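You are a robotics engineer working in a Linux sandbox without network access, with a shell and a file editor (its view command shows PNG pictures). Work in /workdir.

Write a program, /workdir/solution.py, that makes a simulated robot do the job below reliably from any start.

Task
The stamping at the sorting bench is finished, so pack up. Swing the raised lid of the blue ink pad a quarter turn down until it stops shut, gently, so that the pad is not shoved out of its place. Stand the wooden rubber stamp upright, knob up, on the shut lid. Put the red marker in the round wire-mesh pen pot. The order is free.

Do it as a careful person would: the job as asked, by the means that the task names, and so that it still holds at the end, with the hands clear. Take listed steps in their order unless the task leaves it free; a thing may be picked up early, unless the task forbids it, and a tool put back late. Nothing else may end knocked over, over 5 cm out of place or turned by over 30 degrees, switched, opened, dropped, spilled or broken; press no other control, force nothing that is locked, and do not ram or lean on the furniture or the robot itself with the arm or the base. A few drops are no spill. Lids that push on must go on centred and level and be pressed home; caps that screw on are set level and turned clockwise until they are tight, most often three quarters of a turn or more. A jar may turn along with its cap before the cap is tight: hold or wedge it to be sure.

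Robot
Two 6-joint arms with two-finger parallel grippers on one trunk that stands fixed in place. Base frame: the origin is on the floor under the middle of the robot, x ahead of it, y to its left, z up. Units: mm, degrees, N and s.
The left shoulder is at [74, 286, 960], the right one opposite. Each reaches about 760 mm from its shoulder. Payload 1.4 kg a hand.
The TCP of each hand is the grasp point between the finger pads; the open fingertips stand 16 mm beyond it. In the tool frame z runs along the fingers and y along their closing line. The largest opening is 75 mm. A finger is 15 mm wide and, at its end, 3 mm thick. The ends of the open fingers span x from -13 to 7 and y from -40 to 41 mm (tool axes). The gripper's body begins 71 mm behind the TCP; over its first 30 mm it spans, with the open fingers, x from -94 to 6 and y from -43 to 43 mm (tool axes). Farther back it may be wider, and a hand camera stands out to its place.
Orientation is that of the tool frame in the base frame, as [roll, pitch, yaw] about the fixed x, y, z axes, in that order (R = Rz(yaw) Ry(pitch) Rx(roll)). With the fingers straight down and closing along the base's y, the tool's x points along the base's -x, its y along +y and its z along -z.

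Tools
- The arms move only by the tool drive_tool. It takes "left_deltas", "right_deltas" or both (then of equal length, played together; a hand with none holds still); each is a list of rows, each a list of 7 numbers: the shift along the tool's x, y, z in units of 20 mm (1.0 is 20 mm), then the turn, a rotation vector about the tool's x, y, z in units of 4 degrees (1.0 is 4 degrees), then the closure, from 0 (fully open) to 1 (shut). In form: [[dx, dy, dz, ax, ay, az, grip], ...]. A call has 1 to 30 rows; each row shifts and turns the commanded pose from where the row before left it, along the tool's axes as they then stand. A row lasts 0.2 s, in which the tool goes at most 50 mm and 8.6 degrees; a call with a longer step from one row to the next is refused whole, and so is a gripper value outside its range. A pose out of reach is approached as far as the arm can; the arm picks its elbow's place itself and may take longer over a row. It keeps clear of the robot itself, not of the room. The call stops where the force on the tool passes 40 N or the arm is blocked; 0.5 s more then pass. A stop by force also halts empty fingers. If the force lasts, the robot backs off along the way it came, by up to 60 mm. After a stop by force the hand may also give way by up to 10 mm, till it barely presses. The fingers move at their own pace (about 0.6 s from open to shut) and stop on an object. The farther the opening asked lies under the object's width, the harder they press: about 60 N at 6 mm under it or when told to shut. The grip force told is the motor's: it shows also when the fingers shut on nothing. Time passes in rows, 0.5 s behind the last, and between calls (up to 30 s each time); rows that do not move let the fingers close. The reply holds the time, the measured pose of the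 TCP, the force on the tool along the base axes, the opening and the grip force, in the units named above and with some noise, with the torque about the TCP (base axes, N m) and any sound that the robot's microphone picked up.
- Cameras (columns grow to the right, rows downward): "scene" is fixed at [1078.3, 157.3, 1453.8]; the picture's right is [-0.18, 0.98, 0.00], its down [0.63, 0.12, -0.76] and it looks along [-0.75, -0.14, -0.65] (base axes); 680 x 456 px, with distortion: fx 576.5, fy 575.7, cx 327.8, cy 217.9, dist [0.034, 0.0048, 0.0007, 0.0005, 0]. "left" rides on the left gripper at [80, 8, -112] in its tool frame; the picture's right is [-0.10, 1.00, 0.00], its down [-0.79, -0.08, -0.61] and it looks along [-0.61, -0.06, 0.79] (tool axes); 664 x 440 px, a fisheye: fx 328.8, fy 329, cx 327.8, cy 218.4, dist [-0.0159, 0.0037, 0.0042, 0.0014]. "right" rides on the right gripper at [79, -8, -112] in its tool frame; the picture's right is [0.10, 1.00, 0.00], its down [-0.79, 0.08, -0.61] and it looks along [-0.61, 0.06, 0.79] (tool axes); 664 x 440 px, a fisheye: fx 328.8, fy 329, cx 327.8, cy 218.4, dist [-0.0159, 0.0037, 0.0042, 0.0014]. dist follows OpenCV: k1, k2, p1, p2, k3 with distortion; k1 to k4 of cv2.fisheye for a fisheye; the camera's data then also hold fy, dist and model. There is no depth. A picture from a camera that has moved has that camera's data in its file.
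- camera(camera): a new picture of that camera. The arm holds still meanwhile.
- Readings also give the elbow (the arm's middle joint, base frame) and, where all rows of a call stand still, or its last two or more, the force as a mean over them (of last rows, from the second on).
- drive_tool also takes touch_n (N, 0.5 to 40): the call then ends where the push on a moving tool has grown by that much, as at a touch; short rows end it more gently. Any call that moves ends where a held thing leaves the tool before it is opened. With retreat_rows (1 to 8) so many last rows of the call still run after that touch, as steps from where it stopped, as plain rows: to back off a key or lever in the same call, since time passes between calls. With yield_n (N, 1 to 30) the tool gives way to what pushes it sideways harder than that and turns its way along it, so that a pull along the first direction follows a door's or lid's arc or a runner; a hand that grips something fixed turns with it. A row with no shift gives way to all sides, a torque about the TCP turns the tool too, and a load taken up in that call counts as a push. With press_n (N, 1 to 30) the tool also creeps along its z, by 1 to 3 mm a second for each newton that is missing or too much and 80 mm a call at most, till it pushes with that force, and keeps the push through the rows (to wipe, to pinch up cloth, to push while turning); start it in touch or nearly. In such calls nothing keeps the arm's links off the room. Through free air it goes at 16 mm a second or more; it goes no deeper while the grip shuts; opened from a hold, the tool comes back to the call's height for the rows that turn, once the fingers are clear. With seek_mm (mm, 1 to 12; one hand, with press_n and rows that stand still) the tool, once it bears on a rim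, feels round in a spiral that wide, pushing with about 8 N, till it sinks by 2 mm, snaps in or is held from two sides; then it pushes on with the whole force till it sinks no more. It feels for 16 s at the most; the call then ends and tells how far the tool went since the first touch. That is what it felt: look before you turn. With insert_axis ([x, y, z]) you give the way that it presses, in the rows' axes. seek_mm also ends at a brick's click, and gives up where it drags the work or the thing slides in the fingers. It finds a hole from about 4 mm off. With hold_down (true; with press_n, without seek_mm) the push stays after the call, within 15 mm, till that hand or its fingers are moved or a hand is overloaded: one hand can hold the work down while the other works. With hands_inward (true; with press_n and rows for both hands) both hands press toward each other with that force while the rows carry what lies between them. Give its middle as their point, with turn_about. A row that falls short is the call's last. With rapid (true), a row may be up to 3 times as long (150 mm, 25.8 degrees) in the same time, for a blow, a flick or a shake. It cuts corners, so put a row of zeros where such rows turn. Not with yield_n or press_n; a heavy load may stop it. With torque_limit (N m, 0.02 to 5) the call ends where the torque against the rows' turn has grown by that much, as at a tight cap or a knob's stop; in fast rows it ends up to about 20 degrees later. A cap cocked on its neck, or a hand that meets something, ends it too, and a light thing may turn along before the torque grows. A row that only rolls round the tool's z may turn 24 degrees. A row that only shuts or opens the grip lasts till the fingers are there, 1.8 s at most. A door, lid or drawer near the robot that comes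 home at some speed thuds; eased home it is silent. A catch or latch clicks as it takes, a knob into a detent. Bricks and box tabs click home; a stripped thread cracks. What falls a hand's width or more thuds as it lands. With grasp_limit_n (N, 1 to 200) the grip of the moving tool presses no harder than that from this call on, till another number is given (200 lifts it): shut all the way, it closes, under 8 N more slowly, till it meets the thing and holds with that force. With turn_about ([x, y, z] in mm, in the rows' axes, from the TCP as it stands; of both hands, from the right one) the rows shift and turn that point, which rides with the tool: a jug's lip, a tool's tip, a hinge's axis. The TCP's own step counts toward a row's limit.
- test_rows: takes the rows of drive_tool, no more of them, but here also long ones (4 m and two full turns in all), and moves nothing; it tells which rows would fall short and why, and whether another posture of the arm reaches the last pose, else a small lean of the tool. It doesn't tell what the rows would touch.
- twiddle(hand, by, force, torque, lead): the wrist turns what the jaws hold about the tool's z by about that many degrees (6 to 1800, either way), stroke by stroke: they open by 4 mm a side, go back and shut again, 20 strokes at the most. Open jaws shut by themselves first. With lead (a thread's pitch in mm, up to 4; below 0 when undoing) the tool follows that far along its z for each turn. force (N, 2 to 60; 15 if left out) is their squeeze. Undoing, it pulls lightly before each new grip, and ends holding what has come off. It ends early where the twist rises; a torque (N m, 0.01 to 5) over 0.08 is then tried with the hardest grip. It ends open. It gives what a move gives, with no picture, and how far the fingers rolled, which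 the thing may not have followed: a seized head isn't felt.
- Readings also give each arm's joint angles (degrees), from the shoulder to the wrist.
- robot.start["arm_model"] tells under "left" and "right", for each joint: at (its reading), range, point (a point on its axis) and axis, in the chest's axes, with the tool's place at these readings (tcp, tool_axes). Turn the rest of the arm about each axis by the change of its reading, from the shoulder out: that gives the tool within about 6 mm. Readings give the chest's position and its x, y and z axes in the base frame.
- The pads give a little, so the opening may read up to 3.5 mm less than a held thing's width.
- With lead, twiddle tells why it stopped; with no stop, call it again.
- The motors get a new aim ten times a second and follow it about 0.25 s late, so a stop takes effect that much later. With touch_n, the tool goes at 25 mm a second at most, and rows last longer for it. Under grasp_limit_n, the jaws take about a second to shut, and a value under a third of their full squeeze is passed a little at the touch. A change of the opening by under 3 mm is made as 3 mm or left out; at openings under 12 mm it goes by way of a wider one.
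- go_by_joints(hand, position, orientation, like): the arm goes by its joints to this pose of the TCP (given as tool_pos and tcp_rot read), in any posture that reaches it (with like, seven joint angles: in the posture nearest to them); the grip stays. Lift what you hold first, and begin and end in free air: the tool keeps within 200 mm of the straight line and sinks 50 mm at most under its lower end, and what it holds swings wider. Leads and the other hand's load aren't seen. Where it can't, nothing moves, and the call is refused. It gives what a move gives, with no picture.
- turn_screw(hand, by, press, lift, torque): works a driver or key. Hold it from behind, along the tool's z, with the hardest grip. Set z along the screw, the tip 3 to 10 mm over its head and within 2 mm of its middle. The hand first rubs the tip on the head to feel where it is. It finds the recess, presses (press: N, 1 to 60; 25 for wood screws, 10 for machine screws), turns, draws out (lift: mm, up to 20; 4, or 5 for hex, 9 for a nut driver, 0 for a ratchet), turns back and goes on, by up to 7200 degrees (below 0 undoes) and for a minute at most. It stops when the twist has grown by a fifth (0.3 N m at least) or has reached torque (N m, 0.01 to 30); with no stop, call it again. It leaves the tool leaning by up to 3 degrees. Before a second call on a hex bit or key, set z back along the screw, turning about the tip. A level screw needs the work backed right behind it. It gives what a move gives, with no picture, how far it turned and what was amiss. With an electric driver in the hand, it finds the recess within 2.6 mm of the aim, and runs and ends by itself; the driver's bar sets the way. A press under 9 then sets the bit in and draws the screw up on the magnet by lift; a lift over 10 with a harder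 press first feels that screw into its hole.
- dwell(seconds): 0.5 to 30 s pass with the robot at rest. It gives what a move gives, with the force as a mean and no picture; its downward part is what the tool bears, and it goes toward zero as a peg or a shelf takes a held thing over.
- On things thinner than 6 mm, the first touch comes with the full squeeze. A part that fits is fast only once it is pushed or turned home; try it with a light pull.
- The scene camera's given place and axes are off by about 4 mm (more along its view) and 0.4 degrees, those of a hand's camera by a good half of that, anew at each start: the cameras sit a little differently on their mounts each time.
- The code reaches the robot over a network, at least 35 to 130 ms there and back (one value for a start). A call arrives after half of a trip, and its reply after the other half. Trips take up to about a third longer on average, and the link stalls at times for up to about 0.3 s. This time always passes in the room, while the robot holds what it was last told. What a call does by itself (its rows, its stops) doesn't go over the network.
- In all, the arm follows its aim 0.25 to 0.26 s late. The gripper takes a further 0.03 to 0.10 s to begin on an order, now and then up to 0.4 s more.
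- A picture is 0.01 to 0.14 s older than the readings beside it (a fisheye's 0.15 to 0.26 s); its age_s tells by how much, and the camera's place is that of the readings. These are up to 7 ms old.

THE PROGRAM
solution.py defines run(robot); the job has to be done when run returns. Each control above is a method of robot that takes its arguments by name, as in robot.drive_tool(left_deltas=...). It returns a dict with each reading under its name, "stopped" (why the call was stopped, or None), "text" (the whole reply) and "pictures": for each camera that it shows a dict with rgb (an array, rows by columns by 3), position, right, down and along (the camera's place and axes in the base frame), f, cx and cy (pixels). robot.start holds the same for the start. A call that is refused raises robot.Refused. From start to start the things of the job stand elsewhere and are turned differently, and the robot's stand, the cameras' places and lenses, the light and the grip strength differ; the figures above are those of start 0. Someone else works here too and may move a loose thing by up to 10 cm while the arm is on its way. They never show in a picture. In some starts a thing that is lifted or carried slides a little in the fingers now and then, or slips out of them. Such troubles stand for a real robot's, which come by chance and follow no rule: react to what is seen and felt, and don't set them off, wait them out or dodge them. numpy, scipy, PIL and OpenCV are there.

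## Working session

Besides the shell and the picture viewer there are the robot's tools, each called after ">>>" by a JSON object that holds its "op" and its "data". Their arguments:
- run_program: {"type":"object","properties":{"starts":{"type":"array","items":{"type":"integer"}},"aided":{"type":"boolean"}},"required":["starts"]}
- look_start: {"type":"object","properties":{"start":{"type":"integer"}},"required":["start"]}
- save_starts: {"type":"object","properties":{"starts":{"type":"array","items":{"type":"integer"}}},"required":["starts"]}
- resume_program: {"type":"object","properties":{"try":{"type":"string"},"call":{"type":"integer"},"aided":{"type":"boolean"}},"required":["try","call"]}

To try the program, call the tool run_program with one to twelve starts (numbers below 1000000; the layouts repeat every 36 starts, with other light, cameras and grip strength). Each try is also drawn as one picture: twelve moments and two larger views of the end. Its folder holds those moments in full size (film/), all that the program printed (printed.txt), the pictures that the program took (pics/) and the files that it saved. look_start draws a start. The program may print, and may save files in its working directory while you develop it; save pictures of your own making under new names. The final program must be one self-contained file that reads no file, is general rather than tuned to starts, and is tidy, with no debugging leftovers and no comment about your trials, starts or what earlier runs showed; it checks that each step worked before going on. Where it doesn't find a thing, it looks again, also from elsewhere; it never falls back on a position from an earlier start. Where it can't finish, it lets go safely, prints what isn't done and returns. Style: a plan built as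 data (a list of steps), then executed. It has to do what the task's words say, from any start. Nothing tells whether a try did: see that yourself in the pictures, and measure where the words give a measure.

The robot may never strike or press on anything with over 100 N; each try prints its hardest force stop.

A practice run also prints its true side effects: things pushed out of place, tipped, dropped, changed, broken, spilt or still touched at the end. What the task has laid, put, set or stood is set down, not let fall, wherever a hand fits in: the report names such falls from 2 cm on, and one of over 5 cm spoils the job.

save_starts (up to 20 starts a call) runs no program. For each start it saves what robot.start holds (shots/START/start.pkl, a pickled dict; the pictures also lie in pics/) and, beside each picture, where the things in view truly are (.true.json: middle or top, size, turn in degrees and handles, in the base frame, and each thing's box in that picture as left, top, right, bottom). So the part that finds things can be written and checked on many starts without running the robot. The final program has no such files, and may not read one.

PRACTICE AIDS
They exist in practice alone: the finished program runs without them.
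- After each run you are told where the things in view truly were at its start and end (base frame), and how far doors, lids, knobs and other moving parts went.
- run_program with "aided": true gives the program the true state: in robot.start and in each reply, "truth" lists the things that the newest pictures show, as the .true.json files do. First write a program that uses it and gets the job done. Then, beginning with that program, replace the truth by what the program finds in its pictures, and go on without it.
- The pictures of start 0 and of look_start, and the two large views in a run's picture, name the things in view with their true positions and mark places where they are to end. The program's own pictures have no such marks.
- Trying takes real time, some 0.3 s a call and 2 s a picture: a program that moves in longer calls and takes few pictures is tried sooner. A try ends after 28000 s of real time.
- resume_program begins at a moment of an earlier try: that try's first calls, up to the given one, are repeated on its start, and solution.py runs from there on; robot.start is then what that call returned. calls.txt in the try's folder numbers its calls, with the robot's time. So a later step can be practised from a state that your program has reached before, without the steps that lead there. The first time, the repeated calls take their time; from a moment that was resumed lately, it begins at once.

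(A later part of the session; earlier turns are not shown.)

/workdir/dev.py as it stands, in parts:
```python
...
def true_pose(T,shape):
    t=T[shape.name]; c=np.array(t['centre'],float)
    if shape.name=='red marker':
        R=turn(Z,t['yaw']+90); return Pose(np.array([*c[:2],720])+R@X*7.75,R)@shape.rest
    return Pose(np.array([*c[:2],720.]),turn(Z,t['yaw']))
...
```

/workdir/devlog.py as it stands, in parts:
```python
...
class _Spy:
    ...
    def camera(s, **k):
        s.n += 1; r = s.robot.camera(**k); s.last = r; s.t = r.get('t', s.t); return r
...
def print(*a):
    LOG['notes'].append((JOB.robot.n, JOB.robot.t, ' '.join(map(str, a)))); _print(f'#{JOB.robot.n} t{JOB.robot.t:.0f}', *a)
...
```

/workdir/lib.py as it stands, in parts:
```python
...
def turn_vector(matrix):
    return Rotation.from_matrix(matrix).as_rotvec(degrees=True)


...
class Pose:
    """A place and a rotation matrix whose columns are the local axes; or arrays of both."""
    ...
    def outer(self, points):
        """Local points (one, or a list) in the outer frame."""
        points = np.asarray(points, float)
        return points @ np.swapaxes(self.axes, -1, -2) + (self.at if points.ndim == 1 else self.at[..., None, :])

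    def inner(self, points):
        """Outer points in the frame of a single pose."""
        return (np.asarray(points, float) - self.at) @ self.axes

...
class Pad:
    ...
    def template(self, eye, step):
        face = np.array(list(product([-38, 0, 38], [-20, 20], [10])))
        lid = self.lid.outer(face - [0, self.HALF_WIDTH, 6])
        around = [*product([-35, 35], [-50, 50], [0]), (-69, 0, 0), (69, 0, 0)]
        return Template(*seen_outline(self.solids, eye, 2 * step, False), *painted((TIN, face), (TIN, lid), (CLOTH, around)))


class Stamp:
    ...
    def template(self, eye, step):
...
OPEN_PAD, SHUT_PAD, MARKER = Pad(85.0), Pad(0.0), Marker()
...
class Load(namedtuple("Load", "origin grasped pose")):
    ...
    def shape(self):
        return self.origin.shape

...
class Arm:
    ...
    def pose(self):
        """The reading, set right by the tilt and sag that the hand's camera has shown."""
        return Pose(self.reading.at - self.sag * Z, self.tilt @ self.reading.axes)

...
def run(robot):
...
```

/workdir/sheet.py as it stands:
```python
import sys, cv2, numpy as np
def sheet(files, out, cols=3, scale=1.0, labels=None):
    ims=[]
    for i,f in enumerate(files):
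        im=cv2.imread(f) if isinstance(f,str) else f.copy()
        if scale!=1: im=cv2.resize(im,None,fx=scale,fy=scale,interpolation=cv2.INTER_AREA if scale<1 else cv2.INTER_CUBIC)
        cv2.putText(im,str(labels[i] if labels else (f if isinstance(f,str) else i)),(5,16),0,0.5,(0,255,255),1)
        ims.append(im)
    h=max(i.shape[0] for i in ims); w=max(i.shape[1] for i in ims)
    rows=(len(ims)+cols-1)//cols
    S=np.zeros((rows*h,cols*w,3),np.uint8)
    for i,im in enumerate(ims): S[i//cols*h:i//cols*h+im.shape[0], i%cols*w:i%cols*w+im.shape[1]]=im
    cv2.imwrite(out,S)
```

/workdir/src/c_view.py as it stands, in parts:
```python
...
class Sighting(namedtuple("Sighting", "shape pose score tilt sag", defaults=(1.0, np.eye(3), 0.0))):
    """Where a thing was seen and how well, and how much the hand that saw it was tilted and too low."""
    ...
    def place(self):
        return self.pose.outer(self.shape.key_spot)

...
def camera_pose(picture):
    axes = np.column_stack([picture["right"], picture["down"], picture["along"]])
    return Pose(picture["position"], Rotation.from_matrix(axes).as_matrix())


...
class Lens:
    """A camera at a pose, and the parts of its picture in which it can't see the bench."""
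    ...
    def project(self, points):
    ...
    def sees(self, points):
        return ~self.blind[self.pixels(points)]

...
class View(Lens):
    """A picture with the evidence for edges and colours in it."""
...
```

```bash
cd /workdir && cat > show.py <<'EOF'
"""show.py RUN:START moves [from to] | views [n,...] [scale] | finds"""
from dev import *
import glob, lib
def load(run):
    return pickle.load(open('/workdir/runs/%03d_start%s'%(int(run.split(':')[0]),run.split(':')[1])+'/log.pkl','rb'))
def pic(e):
    p=dict(e['picture']); p['rgb']=cv2.imdecode(p['rgb'],1); return p
def blind(e,p): return np.unpackbits(e['blind'])[:p['rgb'].shape[0]*p['rgb'].shape[1]].reshape(p['rgb'].shape[:2]).astype(bool)
def mkview(e,mask=True):
    p=pic(e); v=View(p)
    if 'camera' in e: v.camera=Pose(*e['camera']); v.likeliest=e['likeliest']
    v.tcp=e['tcp']
    if mask: v.blind=blind(e,p)
    return v
def sg(x): return x and Sighting(getattr(lib,x[0]),Pose(*x[1]),*x[2:])
def seen_pose(tcp,s):
    """pose in the frame of the view's (uncorrected) camera"""
    if tcp is None: return s.pose
    return Pose(tcp+s.tilt.T@(s.pose.at+s.sag*Z-tcp),s.tilt.T@s.pose.axes)
def render(e,gain=1.3,marks=True):
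    p=pic(e); im=np.clip(p['rgb'][:,:,::-1]*gain,0,255).astype(np.uint8).copy()
    if not marks: return im
    cs,_=cv2.findContours(blind(e,p).astype(np.uint8),cv2.RETR_LIST,cv2.CHAIN_APPROX_NONE); cv2.drawContours(im,cs,-1,(255,0,255),1)
    def dots(v,sh,pose,col):
        t=sh.template(pose.inner(v.camera.at),3.5)
        for a,b in zip(*v.project(pose.outer(t.points))): cv2.circle(im,(int(round(a)),int(round(b))),1,col,-1)
    for f in e['finds']:
        v=Lens(p,Pose(*f['camera']))
        if f['new']: s=sg(f['new']); dots(v,s.shape,seen_pose(f['tcp'],s),(0,255,0))
        elif f['old']: s=sg(f['old']); dots(v,s.shape,s.pose,(0,0,255))
    for side,a in e['arms'].items():
        if a['load']: dots(Lens(p,Pose(*e['camera'])),getattr(lib,a['load'][0]),Pose(*a['pose'])@Pose(*a['load'][1]),(0,255,255))
    return im
def tr(e): return {t['name']:t for t in e['truth'] or []} if not isinstance(e['truth'],dict) else e['truth']
if __name__=='__main__':
    L=load(sys.argv[1])
    if sys.argv[2]=='moves':
        lo,hi=(map(int,sys.argv[3:5]) if len(sys.argv)>3 else (0,9999))
        for m in L['moves']:
            if lo<=m['n']<=hi:
                R=Rotation.from_euler('xyz',m['rot'],degrees=True).as_matrix()
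                print(m['n'],m['t'],m['side'][0],m['rows'],'/'.join(m['where'][-3:]),m['pos'],'lag',(m['pos']-m['aim'][0]).round(1).tolist(),f"{np.linalg.norm(turn_vector(R@m['aim'][1].T)):.1f}",'F',np.round(m['F']).astype(int).tolist(),'w',m['w'],m['stopped'] or '',m['extra'] or '')
    elif sys.argv[2]=='finds':
        lo,hi=(map(int,sys.argv[3:5]) if len(sys.argv)>3 else (0,9999))
        for e in L['views']:
            if lo<=e['n']<=hi:
                for f in e['finds']:
                    best={}
                    for x in f['all']: best[x[0]]=max(best.get(x[0],-9),x[2])
                    s=sg(f['new'])
                    print(e['n'],e['cam'],'/'.join(e['where'][-2:]),f['kind'][5:],f['old'] and f['old'][0],'share',f['share'] and round(f['share'],2),'->',s and (f['new'][0],s.place.round().astype(int).tolist(),round(s.score,2),'tilt',round(np.linalg.norm(turn_vector(s.tilt)),1),'sag',round(s.sag,1)),'off',f['offset'] and round(f['offset']),{k:round(v,2) for k,v in best.items()},e['notes'] or '')
    else:
        ns=eval(sys.argv[3]) if len(sys.argv)>3 and sys.argv[3] else None
        E=[e for e in L['views'] if ns is None or e['n'] in ns]
        sc=float(sys.argv[4]) if len(sys.argv)>4 else (0.5 if len(E)>9 else 0.75 if len(E)>4 else 1)
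        sheet([render(e,marks=sys.argv[2]=='views') for e in E],'v/s.png',cols=4 if sc<=0.5 else 3 if sc<1 else 2,scale=sc,labels=[f"{e['n']} {e['cam']} {e['where'][-1]}" for e in E]); print([e['n'] for e in E])
EOF
export OMP_NUM_THREADS=1 OPENBLAS_NUM_THREADS=1; python show.py 10:10 finds 0 80; python -c "
from show import *
L=load('10:10'); print(L['views'][5]['truth'])"
```

```text
3 scene do/locate best None share None -> ('OPEN_PAD', [597, -146, 728], np.float64(1.37), 'tilt', np.float64(0.0), 'sag', np.float64(0.1)) off None {'OPEN_PAD': np.float64(1.37), 'SHUT_PAD': np.float64(0.94)} 
3 scene do/locate best None share None -> ('POT', [472, 193, 722], np.float64(1.96), 'tilt', np.float64(0.0), 'sag', np.float64(0.0)) off None {'POT': np.float64(1.96)} 
3 scene do/locate best None share None -> ('MARKER', [624, -40, 727], np.float64(2.57), 'tilt', np.float64(0.0), 'sag', np.float64(0.0)) off None {'MARKER': np.float64(2.57)} 
3 scene do/locate best None share None -> ('STAMP', [439, -235, 740], np.float64(1.8), 'tilt', np.float64(0.1), 'sag', np.float64(0.1)) off None {'STAMP': np.float64(1.8), 'STAMP_ON_SIDE': np.float64(1.31), 'STAMP_ON_END': np.float64(0.57)} 
5 right shut_lid/look again OPEN_PAD share 1.0 -> ('OPEN_PAD', [597, -150, 728], np.float64(1.69), 'tilt', np.float64(0.2), 'sag', np.float64(-0.3)) off 7 {'OPEN_PAD': np.float64(1.69)} 
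7 right shut_lid/confirm again OPEN_PAD share 1.0 -> ('OPEN_PAD', [597, -152, 728], np.float64(1.63), 'tilt', np.float64(0.1), 'sag', np.float64(1.3)) off 3 {'OPEN_PAD': np.float64(1.63)} 
9 right shut_lid/confirm again OPEN_PAD share 0.91 -> ('OPEN_PAD', [597, -150, 728], np.float64(1.58), 'tilt', np.float64(0.3), 'sag', np.float64(-1.8)) off 3 {'OPEN_PAD': np.float64(1.58)} 
12 right shut_lid/confirm again OPEN_PAD share 0.82 -> ('OPEN_PAD', [604, -147, 728], np.float64(1.44), 'tilt', np.float64(1.7), 'sag', np.float64(-5.2)) off 8 {'OPEN_PAD': np.float64(1.44)} 
21 right check_lid/look again SHUT_PAD share 1.0 -> ('OPEN_PAD', [612, -159, 728], np.float64(1.35), 'tilt', np.float64(3.5), 'sag', np.float64(7.7)) off 16 {'OPEN_PAD': np.float64(1.35), 'SHUT_PAD': np.float64(1.34)} 
23 scene locate/glance again OPEN_PAD share 1.0 -> None off None {'OPEN_PAD': np.float64(0.74)} 
23 scene locate/glance again POT share 0.76 -> ('POT', [472, 191, 722], np.float64(1.84), 'tilt', np.float64(0.1), 'sag', np.float64(0.0)) off 1 {'POT': np.float64(1.84)} 
23 scene locate/glance again MARKER share 1.0 -> ('MARKER', [624, -40, 727], np.float64(2.55), 'tilt', np.float64(0.0), 'sag', np.float64(0.1)) off 0 {'MARKER': np.float64(2.55)} 
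23 scene locate/glance again STAMP share 1.0 -> ('STAMP', [438, -235, 740], np.float64(1.73), 'tilt', np.float64(0.0), 'sag', np.float64(0.1)) off 2 {'STAMP': np.float64(1.73)} 
25 right shut_lid/look again OPEN_PAD share 1.0 -> ('OPEN_PAD', [613, -160, 728], np.float64(0.66), 'tilt', np.float64(0.1), 'sag', np.float64(-0.2)) off 2 {'OPEN_PAD': np.float64(0.91)} 
27 right shut_lid/confirm again OPEN_PAD share 1.0 -> ('OPEN_PAD', [610, -158, 728], np.float64(0.71), 'tilt', np.float64(0.9), 'sag', np.float64(-0.5)) off 4 {'OPEN_PAD': np.float64(0.88)} 
29 right shut_lid/confirm again OPEN_PAD share 0.93 -> ('OPEN_PAD', [611, -159, 728], np.float64(0.78), 'tilt', np.float64(0.4), 'sag', np.float64(1.7)) off 1 {'OPEN_PAD': np.float64(0.78)} 
31 right shut_lid/confirm again OPEN_PAD share 0.85 -> ('OPEN_PAD', [708, -215, 728], np.float64(1.2), 'tilt', np.float64(6.3), 'sag', np.float64(-8.5)) off 114 {'OPEN_PAD': np.float64(1.2)} 
34 right check_lid/look again OPEN_PAD share 1.0 -> ('OPEN_PAD', [720, -281, 728], np.float64(1.02), 'tilt', np.float64(3.3), 'sag', np.float64(-2.7)) off 68 {'OPEN_PAD': np.float64(1.02), 'SHUT_PAD': 0.85} 
35 scene locate/glance again OPEN_PAD share 0.27 -> None off None {'OPEN_PAD': np.float64(0.25)} 
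35 scene locate/glance again POT share 1.0 -> ('POT', [472, 193, 722], np.float64(1.89), 'tilt', np.float64(0.0), 'sag', np.float64(0.0)) off 0 {'POT': np.float64(1.89)} 
35 scene locate/glance again MARKER share 0.92 -> ('MARKER', [623, -40, 727], np.float64(1.98), 'tilt', np.float64(0.0), 'sag', np.float64(0.1)) off 2 {'MARKER': np.float64(1.98)} 
35 scene locate/glance again STAMP share 1.0 -> ('STAMP', [438, -235, 740], np.float64(1.76), 'tilt', np.float64(0.0), 'sag', np.float64(0.0)) off 3 {'STAMP': np.float64(1.76)} 
37 right shut_lid/look again OPEN_PAD share 1.0 -> ('OPEN_PAD', [750, -331, 728], np.float64(1.01), 'tilt', np.float64(2.4), 'sag', np.float64(-4.4)) off 62 {'OPEN_PAD': np.float64(1.01)} 
39 right check_lid/look again OPEN_PAD share 1.0 -> ('OPEN_PAD', [738, -340, 728], np.float64(0.91), 'tilt', np.float64(1.4), 'sag', np.float64(-1.3)) off 19 {'OPEN_PAD': np.float64(0.91), 'SHUT_PAD': np.float64(0.48)} 
40 scene locate/glance again OPEN_PAD share 0.03 -> None off None {'OPEN_PAD': np.float64(0.22)} 
40 scene locate/glance again POT share 1.0 -> ('POT', [471, 193, 722], np.float64(1.89), 'tilt', np.float64(0.0), 'sag', np.float64(0.0)) off 1 {'POT': np.float64(1.89)} 
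40 scene locate/glance again MARKER share 1.0 -> ('MARKER', [624, -40, 727], np.float64(2.51), 'tilt', np.float64(0.0), 'sag', np.float64(0.0)) off 0 {'MARKER': np.float64(2.51)} 
40 scene locate/glance again STAMP share 0.14 -> None off None {'STAMP': 0.26} 
42 right shut_lid/look again OPEN_PAD share 1.0 -> ('OPEN_PAD', [759, -360, 728], np.float64(1.05), 'tilt', np.float64(2.0), 'sag', np.float64(4.6)) off 30 {'OPEN_PAD': np.float64(1.05)} 
44 right check_lid/look again OPEN_PAD share 1.0 -> ('OPEN_PAD', [741, -359, 728], np.float64(1.04), 'tilt', np.float64(1.7), 'sag', np.float64(-1.9)) off 21 {'OPEN_PAD': np.float64(1.04), 'SHUT_PAD': np.float64(0.48)} 
45 scene locate/glance again OPEN_PAD share 0.0 -> None off None {'OPEN_PAD': 0.16} 
45 scene locate/glance again POT share 1.0 -> ('POT', [472, 193, 722], np.float64(1.9), 'tilt', np.float64(0.0), 'sag', np.float64(0.0)) off 0 {'POT': np.float64(1.9)} 
45 scene locate/glance again MARKER share 1.0 -> ('MARKER', [624, -40, 727], np.float64(2.5), 'tilt', np.float64(0.0), 'sag', np.float64(0.1)) off 0 {'MARKER': np.float64(2.5)} 
45 scene locate/glance again STAMP share 0.0 -> None off None {'STAMP': np.float64(0.11)} 
47 right check_lid/look again OPEN_PAD share 1.0 -> ('OPEN_PAD', [746, -372, 728], np.float64(1.03), 'tilt', np.float64(0.6), 'sag', np.float64(-2.8)) off 15 {'OPEN_PAD': np.float64(1.03), 'SHUT_PAD': np.float64(0.53)} 
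48 scene locate/glance again OPEN_PAD share 0.0 -> None off None {'OPEN_PAD': 0.12} 
48 scene locate/glance again POT share 1.0 -> ('POT', [472, 193, 722], np.float64(1.89), 'tilt', np.float64(0.1), 'sag', np.float64(0.0)) off 0 {'POT': np.float64(1.89)} 
48 scene locate/glance again MARKER share 1.0 -> ('MARKER', [624, -40, 727], np.float64(2.51), 'tilt', np.float64(0.0), 'sag', np.float64(0.0)) off 1 {'MARKER': np.float64(2.51)} 
48 scene locate/glance again STAMP share 0.0 -> None off None {'STAMP': np.float64(0.05)} 
50 right check_lid/look again OPEN_PAD share 1.0 -> ('OPEN_PAD', [742, -340, 728], np.float64(1.05), 'tilt', np.float64(1.2), 'sag', np.float64(-0.8)) off 35 {'OPEN_PAD': np.float64(1.05), 'SHUT_PAD': np.float64(0.5)} 
51 scene locate/glance again OPEN_PAD share 0.02 -> None off None {'OPEN_PAD': 0.14} 
51 scene locate/glance again POT share 1.0 -> ('POT', [472, 192, 722], np.float64(1.91), 'tilt', np.float64(0.1), 'sag', np.float64(-0.0)) off 0 {'POT': np.float64(1.91)} 
51 scene locate/glance again MARKER share 1.0 -> ('MARKER', [624, -40, 727], np.float64(2.51), 'tilt', np.float64(0.0), 'sag', np.float64(0.1)) off 1 {'MARKER': np.float64(2.51)} 
51 scene locate/glance again STAMP share 0.0 -> None off None {'STAMP': 0.09} 
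54 left pick/look again MARKER share 1.0 -> ('MARKER', [623, -40, 727], np.float64(2.31), 'tilt', np.float64(2.8), 'sag', np.float64(-0.5)) off 3 {'MARKER': np.float64(2.31)} 
56 left pick/confirm again MARKER share 1.0 -> ('MARKER', [623, -40, 727], np.float64(1.94), 'tilt', np.float64(3.0), 'sag', np.float64(-1.7)) off 1 {'MARKER': np.float64(1.94)} 
61 left pick/confirm again MARKER share 1.0 -> ('MARKER', [624, -41, 727], np.float64(0.79), 'tilt', np.float64(1.1), 'sag', np.float64(-0.6)) off 2 {'MARKER': np.float64(0.79)} 
72 left pick/confirm again MARKER share 1.0 -> None off None {'MARKER': np.float64(0.47)} 
75 left check_marker/look again FULL_POT share 1.0 -> ('FULL_POT', [462, 190, 722], np.float64(2.42), 'tilt', np.float64(4.3), 'sag', np.float64(-1.9)) off 10 {'FULL_POT': np.float64(2.42)} ['area 0']
75 left check_marker/look best None share None -> None off None {} ['area 0']
77 left check_marker/look again FULL_POT share 1.0 -> ('FULL_POT', [466, 186, 722], np.float64(2.26), 'tilt', np.float64(0.7), 'sag', np.float64(2.6)) off 5 {'FULL_POT': np.float64(2.26)} ['area 0']
77 left check_marker/look best None share None -> ('MARKER', [390, 210, 727], np.float64(-0.38), 'tilt', np.float64(0.9), 'sag', np.float64(0.3)) off None {'MARKER': np.float64(-0.38)} ['area 0']
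79 left check_marker/look again FULL_POT share 1.0 -> ('FULL_POT', [469, 193, 722], np.float64(2.73), 'tilt', np.float64(2.0), 'sag', np.float64(-0.0)) off 7 {'FULL_POT': np.float64(2.73)} ['area 0']
79 left check_marker/look best None share None -> None off None {} ['area 0']
[{'name': 'ink pad lid', 'centre': [595.0, -150.0, 733.0], 'handles': [[631.0, -152.0, 731.0]], 'moves': 'turns', 'axis': [-0.07, -1.0, 0.0], 'pivot': [559.0, -147.0, 728.0], 'now': -0.0, 'shut_open': [0.0, 180.0]}, {'name': 'rubber stamp', 'centre': [438.0, -238.0, 759.0], 'size': [62.0, 32.0, 78.0], 'yaw': -116.0, 'tilt': 0, 'foot_top_z': [720.0, 798.0], 'handles': [[438.0, -238.0, 781.0]]}, {'name': 'ink pad', 'centre': [595.0, -150.0, 726.0], 'size': [110.0, 72.0, 12.0], 'yaw': 86.0, 'tilt': 0, 'foot_top_z': [720.0, 732.0]}, {'name': 'red marker', 'centre': [614.0, -45.0, 727.0], 'size': [14.0, 14.0, 149.0], 'yaw': -90.0, 'tilt': 90, 'foot_top_z': [719.0, 736.0]}, {'name': 'pen pot', 'centre': [471.0, 187.0, 769.0], 'size': [80.0, 80.0, 98.0], 'yaw': 58.0, 'tilt': 0, 'foot_top_z': [720.0, 818.0]}, {'name': 'marker cap', 'centre': [681.0, -45.0, 727.0], 'size': [15.0, 15.0, 46.0], 'yaw': -90.0, 'tilt': 90, 'foot_top_z': [719.0, 736.0]}, {'name': 'oblong clear tub', 'centre': [849.0, -109.0, 754.0], 'size': [261.0, 187.0, 61.0], 'yaw': -92.0, 'tilt': 0, 'foot_top_z': [724.0, 785.0]}, {'name': 'oblong transfer offcut', 'centre': [850.0, -377.0, 725.0], 'corners': [[865.0, -403.0, 724.0], [863.0, -351.0, 724.0], [835.0, -352.0, 724.0], [837.0, -404.0, 724.0]], 'top_z': 725.0, 'own_corners': [[835.0, -352.0, 724.0], [837.0, -404.0, 724.0], [865.0, -403.0, 724.0], [863.0, -351.0, 724.0]], 'lies_open': 1.0}, {'name': 'cut-out transfer', 'centre': [873.0, -361.0, 725.0], 'corners': [[899.0, -367.0, 724.0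], [899.0, -354.0, 724.0], [846.0, -336.0, 724.0], [847.0, -385.0, 726.0]], 'top_z': 726.0, 'own_corners': [[846.0, -336.0, 724.0], [847.0, -385.0, 726.0], [899.0, -367.0, 724.0], [899.0, -354.0, 724.0]], 'lies_open': 1.0}, {'name': 'yellow paper scrap', 'centre': [894.0, 72.0, 724.0], 'corners': [[903.0, 69.0, 724.0], [896.0, 82.0, 724.0], [886.0, 76.0, 724.0], [893.0, 63.0, 724.0]], 'top_z': 724.0, 'own_corners': [[886.0, 76.0, 724.0], [893.0, 63.0, 724.0], [903.0, 69.0, 724.0], [896.0, 82.0, 724.0]], 'lies_open': 1.0}, {'name': 'pointed transfer offcut', 'centre': [886.0, -411.0, 724.0], 'corners': [[900.0, -402.0, 724.0], [871.0, -401.0, 724.0], [878.0, -417.0, 724.0], [897.0, -423.0, 724.0]], 'top_z': 724.0, 'own_corners': [[871.0, -401.0, 724.0], [871.0, -401.0, 724.0], [897.0, -423.0, 724.0], [900.0, -402.0, 724.0]], 'lies_open': 1.0}, {'name': 'yellow paper scrap', 'centre': [931.0, 58.0, 724.0], 'corners': [[939.0, 63.0, 724.0], [928.0, 67.0, 724.0], [923.0, 53.0, 724.0], [934.0, 49.0, 724.0]], 'top_z': 725.0, 'own_corners': [[928.0, 67.0, 724.0], [923.0, 53.0, 724.0], [934.0, 49.0, 724.0], [939.0, 63.0, 724.0]], 'lies_open': 1.0}, {'name': 'peach lid', 'centre': [842.0, 178.0, 732.0], 'size': [93.0, 93.0, 16.0], 'yaw': -90.0, 'tilt': 0, 'foot_top_z': [724.0, 740.0]}]
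```

```bash
cd /workdir && export OMP_NUM_THREADS=1 OPENBLAS_NUM_THREADS=1; python show.py 10:10 views "[12,21,25,31,61,72]" 0.9
```

```text
[12, 21, 25, 31, 61, 72]
```

View /workdir/v/s.png

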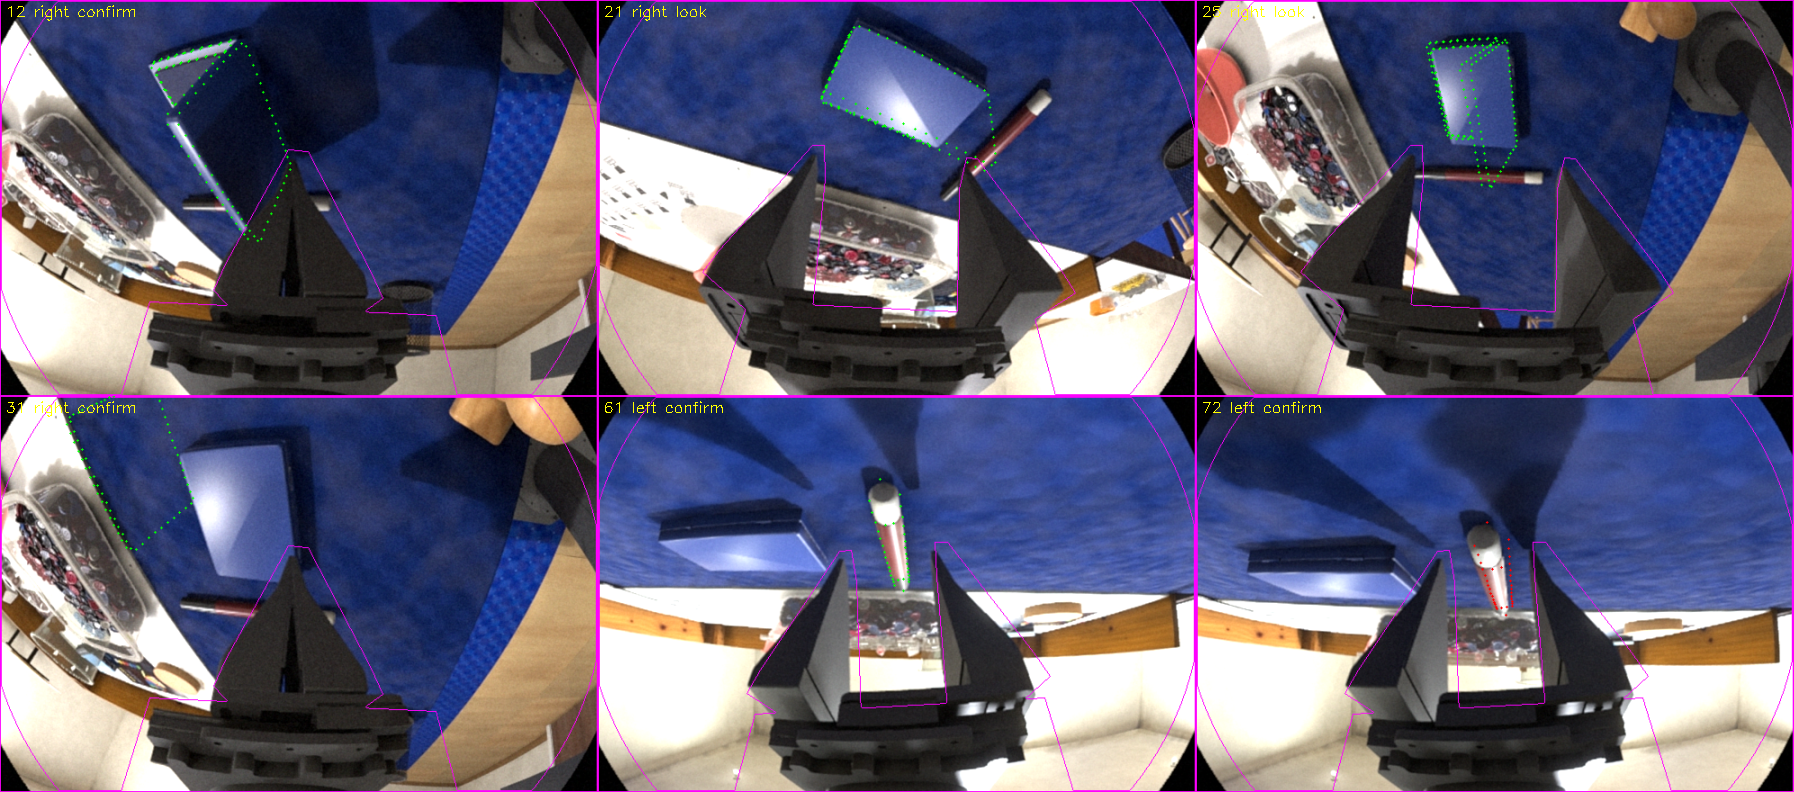

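```bash
cd /workdir && export OMP_NUM_THREADS=1 OPENBLAS_NUM_THREADS=1; cat > gal.py <<'EOF'
from show import *
import os
def crop(v,pts,size=200,gain=1.3):
    u,w=v.project(pts); cx,cy=(u.min()+u.max())/2,(w.min()+w.max())/2
    r=max(np.ptp(u),np.ptp(w))/2*1.3+3; s=size/(2*r)
    M=np.array([[s,0,size/2-s*cx],[0,s,size/2-s*cy]])
    return cv2.warpAffine(np.clip(v.picture['rgb'][:,:,::-1]*gain,0,255).astype(np.uint8),M,(size,size),flags=cv2.INTER_CUBIC)
if __name__=='__main__':
    ims=[];lab=[]
    for d in sorted(glob.glob('runs/009*')+glob.glob('runs/010*')):
        L=pickle.load(open(d+'/log.pkl','rb')); k=0; row={0:[],1:[]}
        for e in L['views']:
            T=tr(e)
            if 'ink pad' not in T or 'ink pad lid' not in T: continue
            op=T['ink pad lid']['now']>30; sh=OPEN_PAD if op else SHUT_PAD
            p=pic(e); v=Lens(p,camera_pose(p)); v.blind=blind(e,p); pose=true_pose(T,sh)
            pts=pose.outer(sh.template(pose.inner(v.camera.at),6).points)
            if v.sees(pts).mean()>0.85 and (e['cam']=='scene' or np.linalg.norm(v.camera.at-pose.at)<330): row[int(op)].append((e['cam'],crop(v,pts,150),f"{d[-3:]} {e['n']}"))
        for op in (1,0):
            h=[x for x in row[op] if x[0]!='scene']; s=[x for x in row[op] if x[0]=='scene']
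            pick=s[:1]+h[:1]+h[len(h)//2:][:1]
            pick+= [('',np.zeros((150,150,3),np.uint8),'')]*(3-len(pick))
            for x in pick: ims.append(x[1]); lab.append(x[2])
    sheet(ims,'v/s.png',cols=12,labels=lab)
EOF
python gal.py
```

```text
(no output)
```

View /workdir/v/s.png

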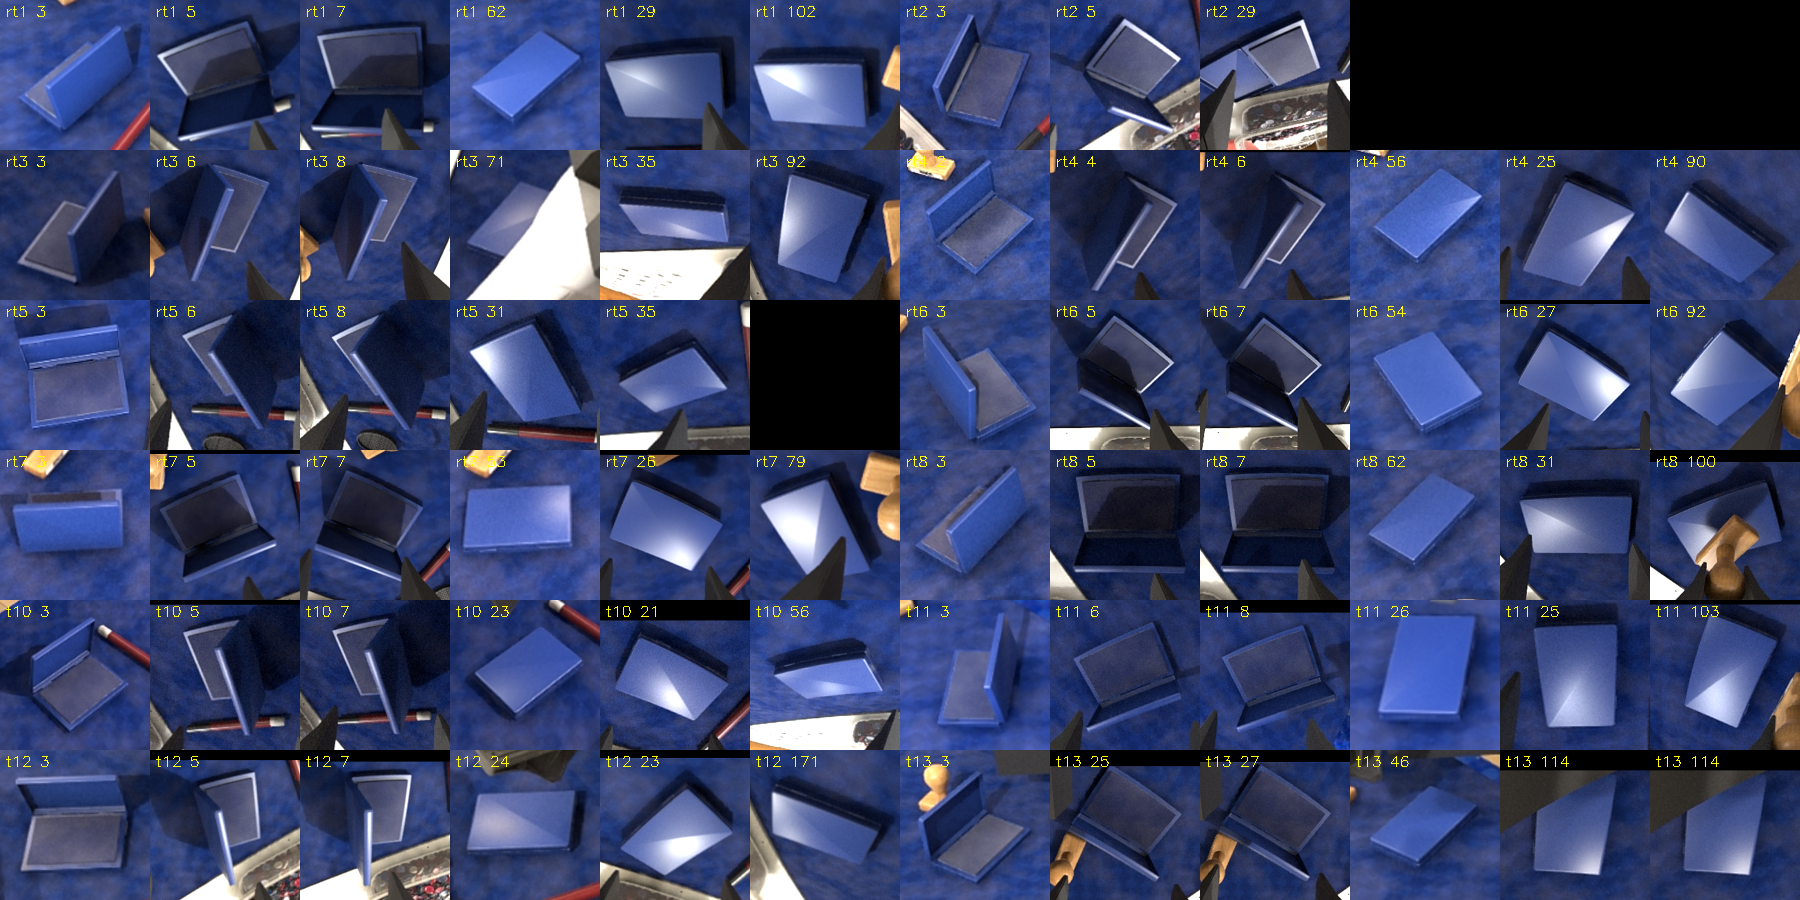

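```bash
cd /workdir && export OMP_NUM_THREADS=1 OPENBLAS_NUM_THREADS=1; sed -i 's/^if __name__==.__main__.:/np.set_printoptions(legacy="1.25")\n&/' show.py; python show.py 10:13 finds 104 116 | cut -c1-230; python show.py 10:12 finds 130 168| cut -c1-230; python show.py 10:12 moves 132 141;  python -c "
from show import *
A=load('10:13');B=load('10:12')
E=[e for e in A['views'] if e['n'] in (107,110,114,116)]+[e for e in B['views'] if e['n'] in (164,) ]+[e for e in B['views'] if 130<e['n']<138][-1:]
sheet([render(e) for e in E],'v/s.png',cols=3,scale=0.9,labels=[str(e['n']) for e in E])
for e in E: print(e['n'],{k:(t['centre'],t.get('yaw')) for k,t in tr(e).items() if k in ('ink pad','rubber stamp')})
"
```

```text
104 scene locate/glance again SHUT_PAD share 1.0 -> ('SHUT_PAD', [211, -398, 728], 1.15, 'tilt', 0.0, 'sag', 0.0) off 13 {'SHUT_PAD': 1.15} 
104 scene locate/glance again FULL_POT share 1.0 -> ('FULL_POT', [471, -74, 722], 2.17, 'tilt', 0.0, 'sag', 0.1) off 12 {'FULL_POT': 2.17} 
104 scene locate/glance again STAMP share 0.0 -> None off None {'STAMP': 0.0} 
107 left pick/look again STAMP share 1.0 -> ('STAMP_ON_END', [354, 308, 749], 1.02, 'tilt', 7.4, 'sag', -1.4) off 200 {'STAMP': 0.78, 'STAMP_ON_SIDE': 0.43, 'STAMP_ON_END': 1.02} 
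108 scene locate/glance again SHUT_PAD share 1.0 -> ('SHUT_PAD', [211, -398, 728], 1.17, 'tilt', 0.0, 'sag', 0.1) off 13 {'SHUT_PAD': 1.17} 
108 scene locate/glance again FULL_POT share 1.0 -> ('FULL_POT', [471, -73, 722], 2.17, 'tilt', 0.1, 'sag', 0.1) off 12 {'FULL_POT': 2.17} 
108 scene locate/glance again STAMP_ON_END share 1.0 -> None off None {'STAMP_ON_END': 0.14} 
110 left pick/look again STAMP_ON_END share 1.0 -> None off None {'STAMP': 0.37, 'STAMP_ON_SIDE': 0.07, 'STAMP_ON_END': 0.18} 
114 right check_stamp/look again STAMP_ON_LID share 1.0 -> ('STAMP_ON_LID', [136, -538, 755], 2.14, 'tilt', 6.2, 'sag', -4.4) off 218 {'STAMP_ON_LID': 2.14, 'STAMP_ON_SIDE': 0.42} 
114 right check_stamp/look again SHUT_PAD share 1.0 -> None off None {'SHUT_PAD': 0.7} 
116 scene do/locate best None share None -> ('SHUT_PAD', [211, -398, 728], 1.17, 'tilt', 0.0, 'sag', 0.1) off None {'OPEN_PAD': 0.84, 'SHUT_PAD': 1.17} 
131 scene set_down/glance again SHUT_PAD share 1.0 -> ('SHUT_PAD', [612, -107, 728], 1.24, 'tilt', 0.0, 'sag', 0.1) off 5 {'SHUT_PAD': 1.24} 
131 scene set_down/glance again FULL_POT share 1.0 -> ('FULL_POT', [436, 107, 722], 2.25, 'tilt', 0.1, 'sag', 0.1) off 8 {'FULL_POT': 2.25} 
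133 right set_down/look again SHUT_PAD share 1.0 -> ('SHUT_PAD', [595, -120, 728], 0.92, 'tilt', 5.3, 'sag', -0.4) off 24 {'SHUT_PAD': 0.92} 
135 right set_down/confirm again SHUT_PAD share 0.83 -> ('SHUT_PAD', [613, -105, 728], 1.08, 'tilt', 4.0, 'sag', 0.6) off 24 {'SHUT_PAD': 1.08} 
139 scene set_down/glance again SHUT_PAD share 0.88 -> ('SHUT_PAD', [612, -107, 728], 1.02, 'tilt', 0.0, 'sag', 0.1) off 5 {'SHUT_PAD': 1.02} 
139 scene set_down/glance again FULL_POT share 1.0 -> ('FULL_POT', [435, 108, 722], 2.33, 'tilt', 0.1, 'sag', -0.0) off 7 {'FULL_POT': 2.33} 
164 right check_stamp/look again STAMP_ON_LID share 1.0 -> None off None {'STAMP_ON_LID': -0.12, 'STAMP_ON_SIDE': 0.22} 
166 scene do/locate best None share None -> ('STAMP', [456, -217, 740], 2.13, 'tilt', 0.0, 'sag', 0.1) off None {'STAMP': 2.13, 'STAMP_ON_SIDE': 0.84, 'STAMP_ON_END': 0.83} 
132 227.9 r 15 set_down/face/travel [464.8, -134.6, 806.4] lag [-6.2, -6.2, -7.6] 0.5 F [-5, -3, 0] w 28.6  
134 231.5 r 8 do/set_down/travel [591.2, -126.5, 807.9] lag [-2.6, -2.5, -5.7] 1.0 F [-14, -2, 0] w 28.6  
136 234.2 r 3 do/set_down/settle [603.9, -120.6, 812.5] lag [-11.5, -15.0, -7.5] 2.6 F [-5, -1, 1] w 28.6  {'right hand out of reach, approached as far as the arm can': "row 2 (row 2: the arm can't take that pose from this posture; short by 7.0 mm and 1.0 degrees)"}
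137 235.1 r 2 do/set_down/settle [603.6, -118.3, 811.5] lag [-20.1, -24.1, -10.2] 4.8 F [-5, -2, 1] w 28.6  {'right hand out of reach, approached as far as the arm can': "row 1 (row 1: the arm can't take that pose from this posture; short by 6.0 mm and 1.0 degrees)"}
138 235.9 r 2 do/set_down/settle [603.6, -118.2, 811.8] lag [-28.7, -33.1, -12.6] 7.2 F [-1, -1, 0] w 28.6  {'right hand out of reach, approached as far as the arm can': "row 1 (row 1: the arm can't take that pose from this posture; short by 6.0 mm and 1.0 degrees)"}
140 243.9 r 30 put_back/set_down/travel [471.7, -200.5, 801.4] lag [-4.2, 0.3, -8.2] 1.6 F [2, 0, -2] w 28.6  
141 245.9 r 7 put_back/set_down/travel [449.2, -214.0, 804.7] lag [-5.0, 0.9, -4.5] 1.5 F [-1, -1, -2] w 28.6  
107 {'rubber stamp': ([139.0, -519.0, 759.0], -116.0), 'ink pad': ([207.0, -397.0, 726.0], 145.0)}
110 {'rubber stamp': ([139.0, -519.0, 759.0], -116.0), 'ink pad': ([207.0, -397.0, 726.0], 145.0)}
114 {'rubber stamp': ([139.0, -519.0, 759.0], -116.0), 'ink pad': ([207.0, -397.0, 726.0], 145.0)}
116 {'rubber stamp': ([139.0, -519.0, 759.0], -116.0), 'ink pad': ([207.0, -397.0, 726.0], 145.0)}
164 {'rubber stamp': ([454.0, -213.0, 759.0], -158.0), 'ink pad': ([609.0, -104.0, 726.0], 161.0)}
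135 {'rubber stamp': ([593.0, -125.0, 795.0], -20.0), 'ink pad': ([609.0, -104.0, 726.0], 161.0)}
```

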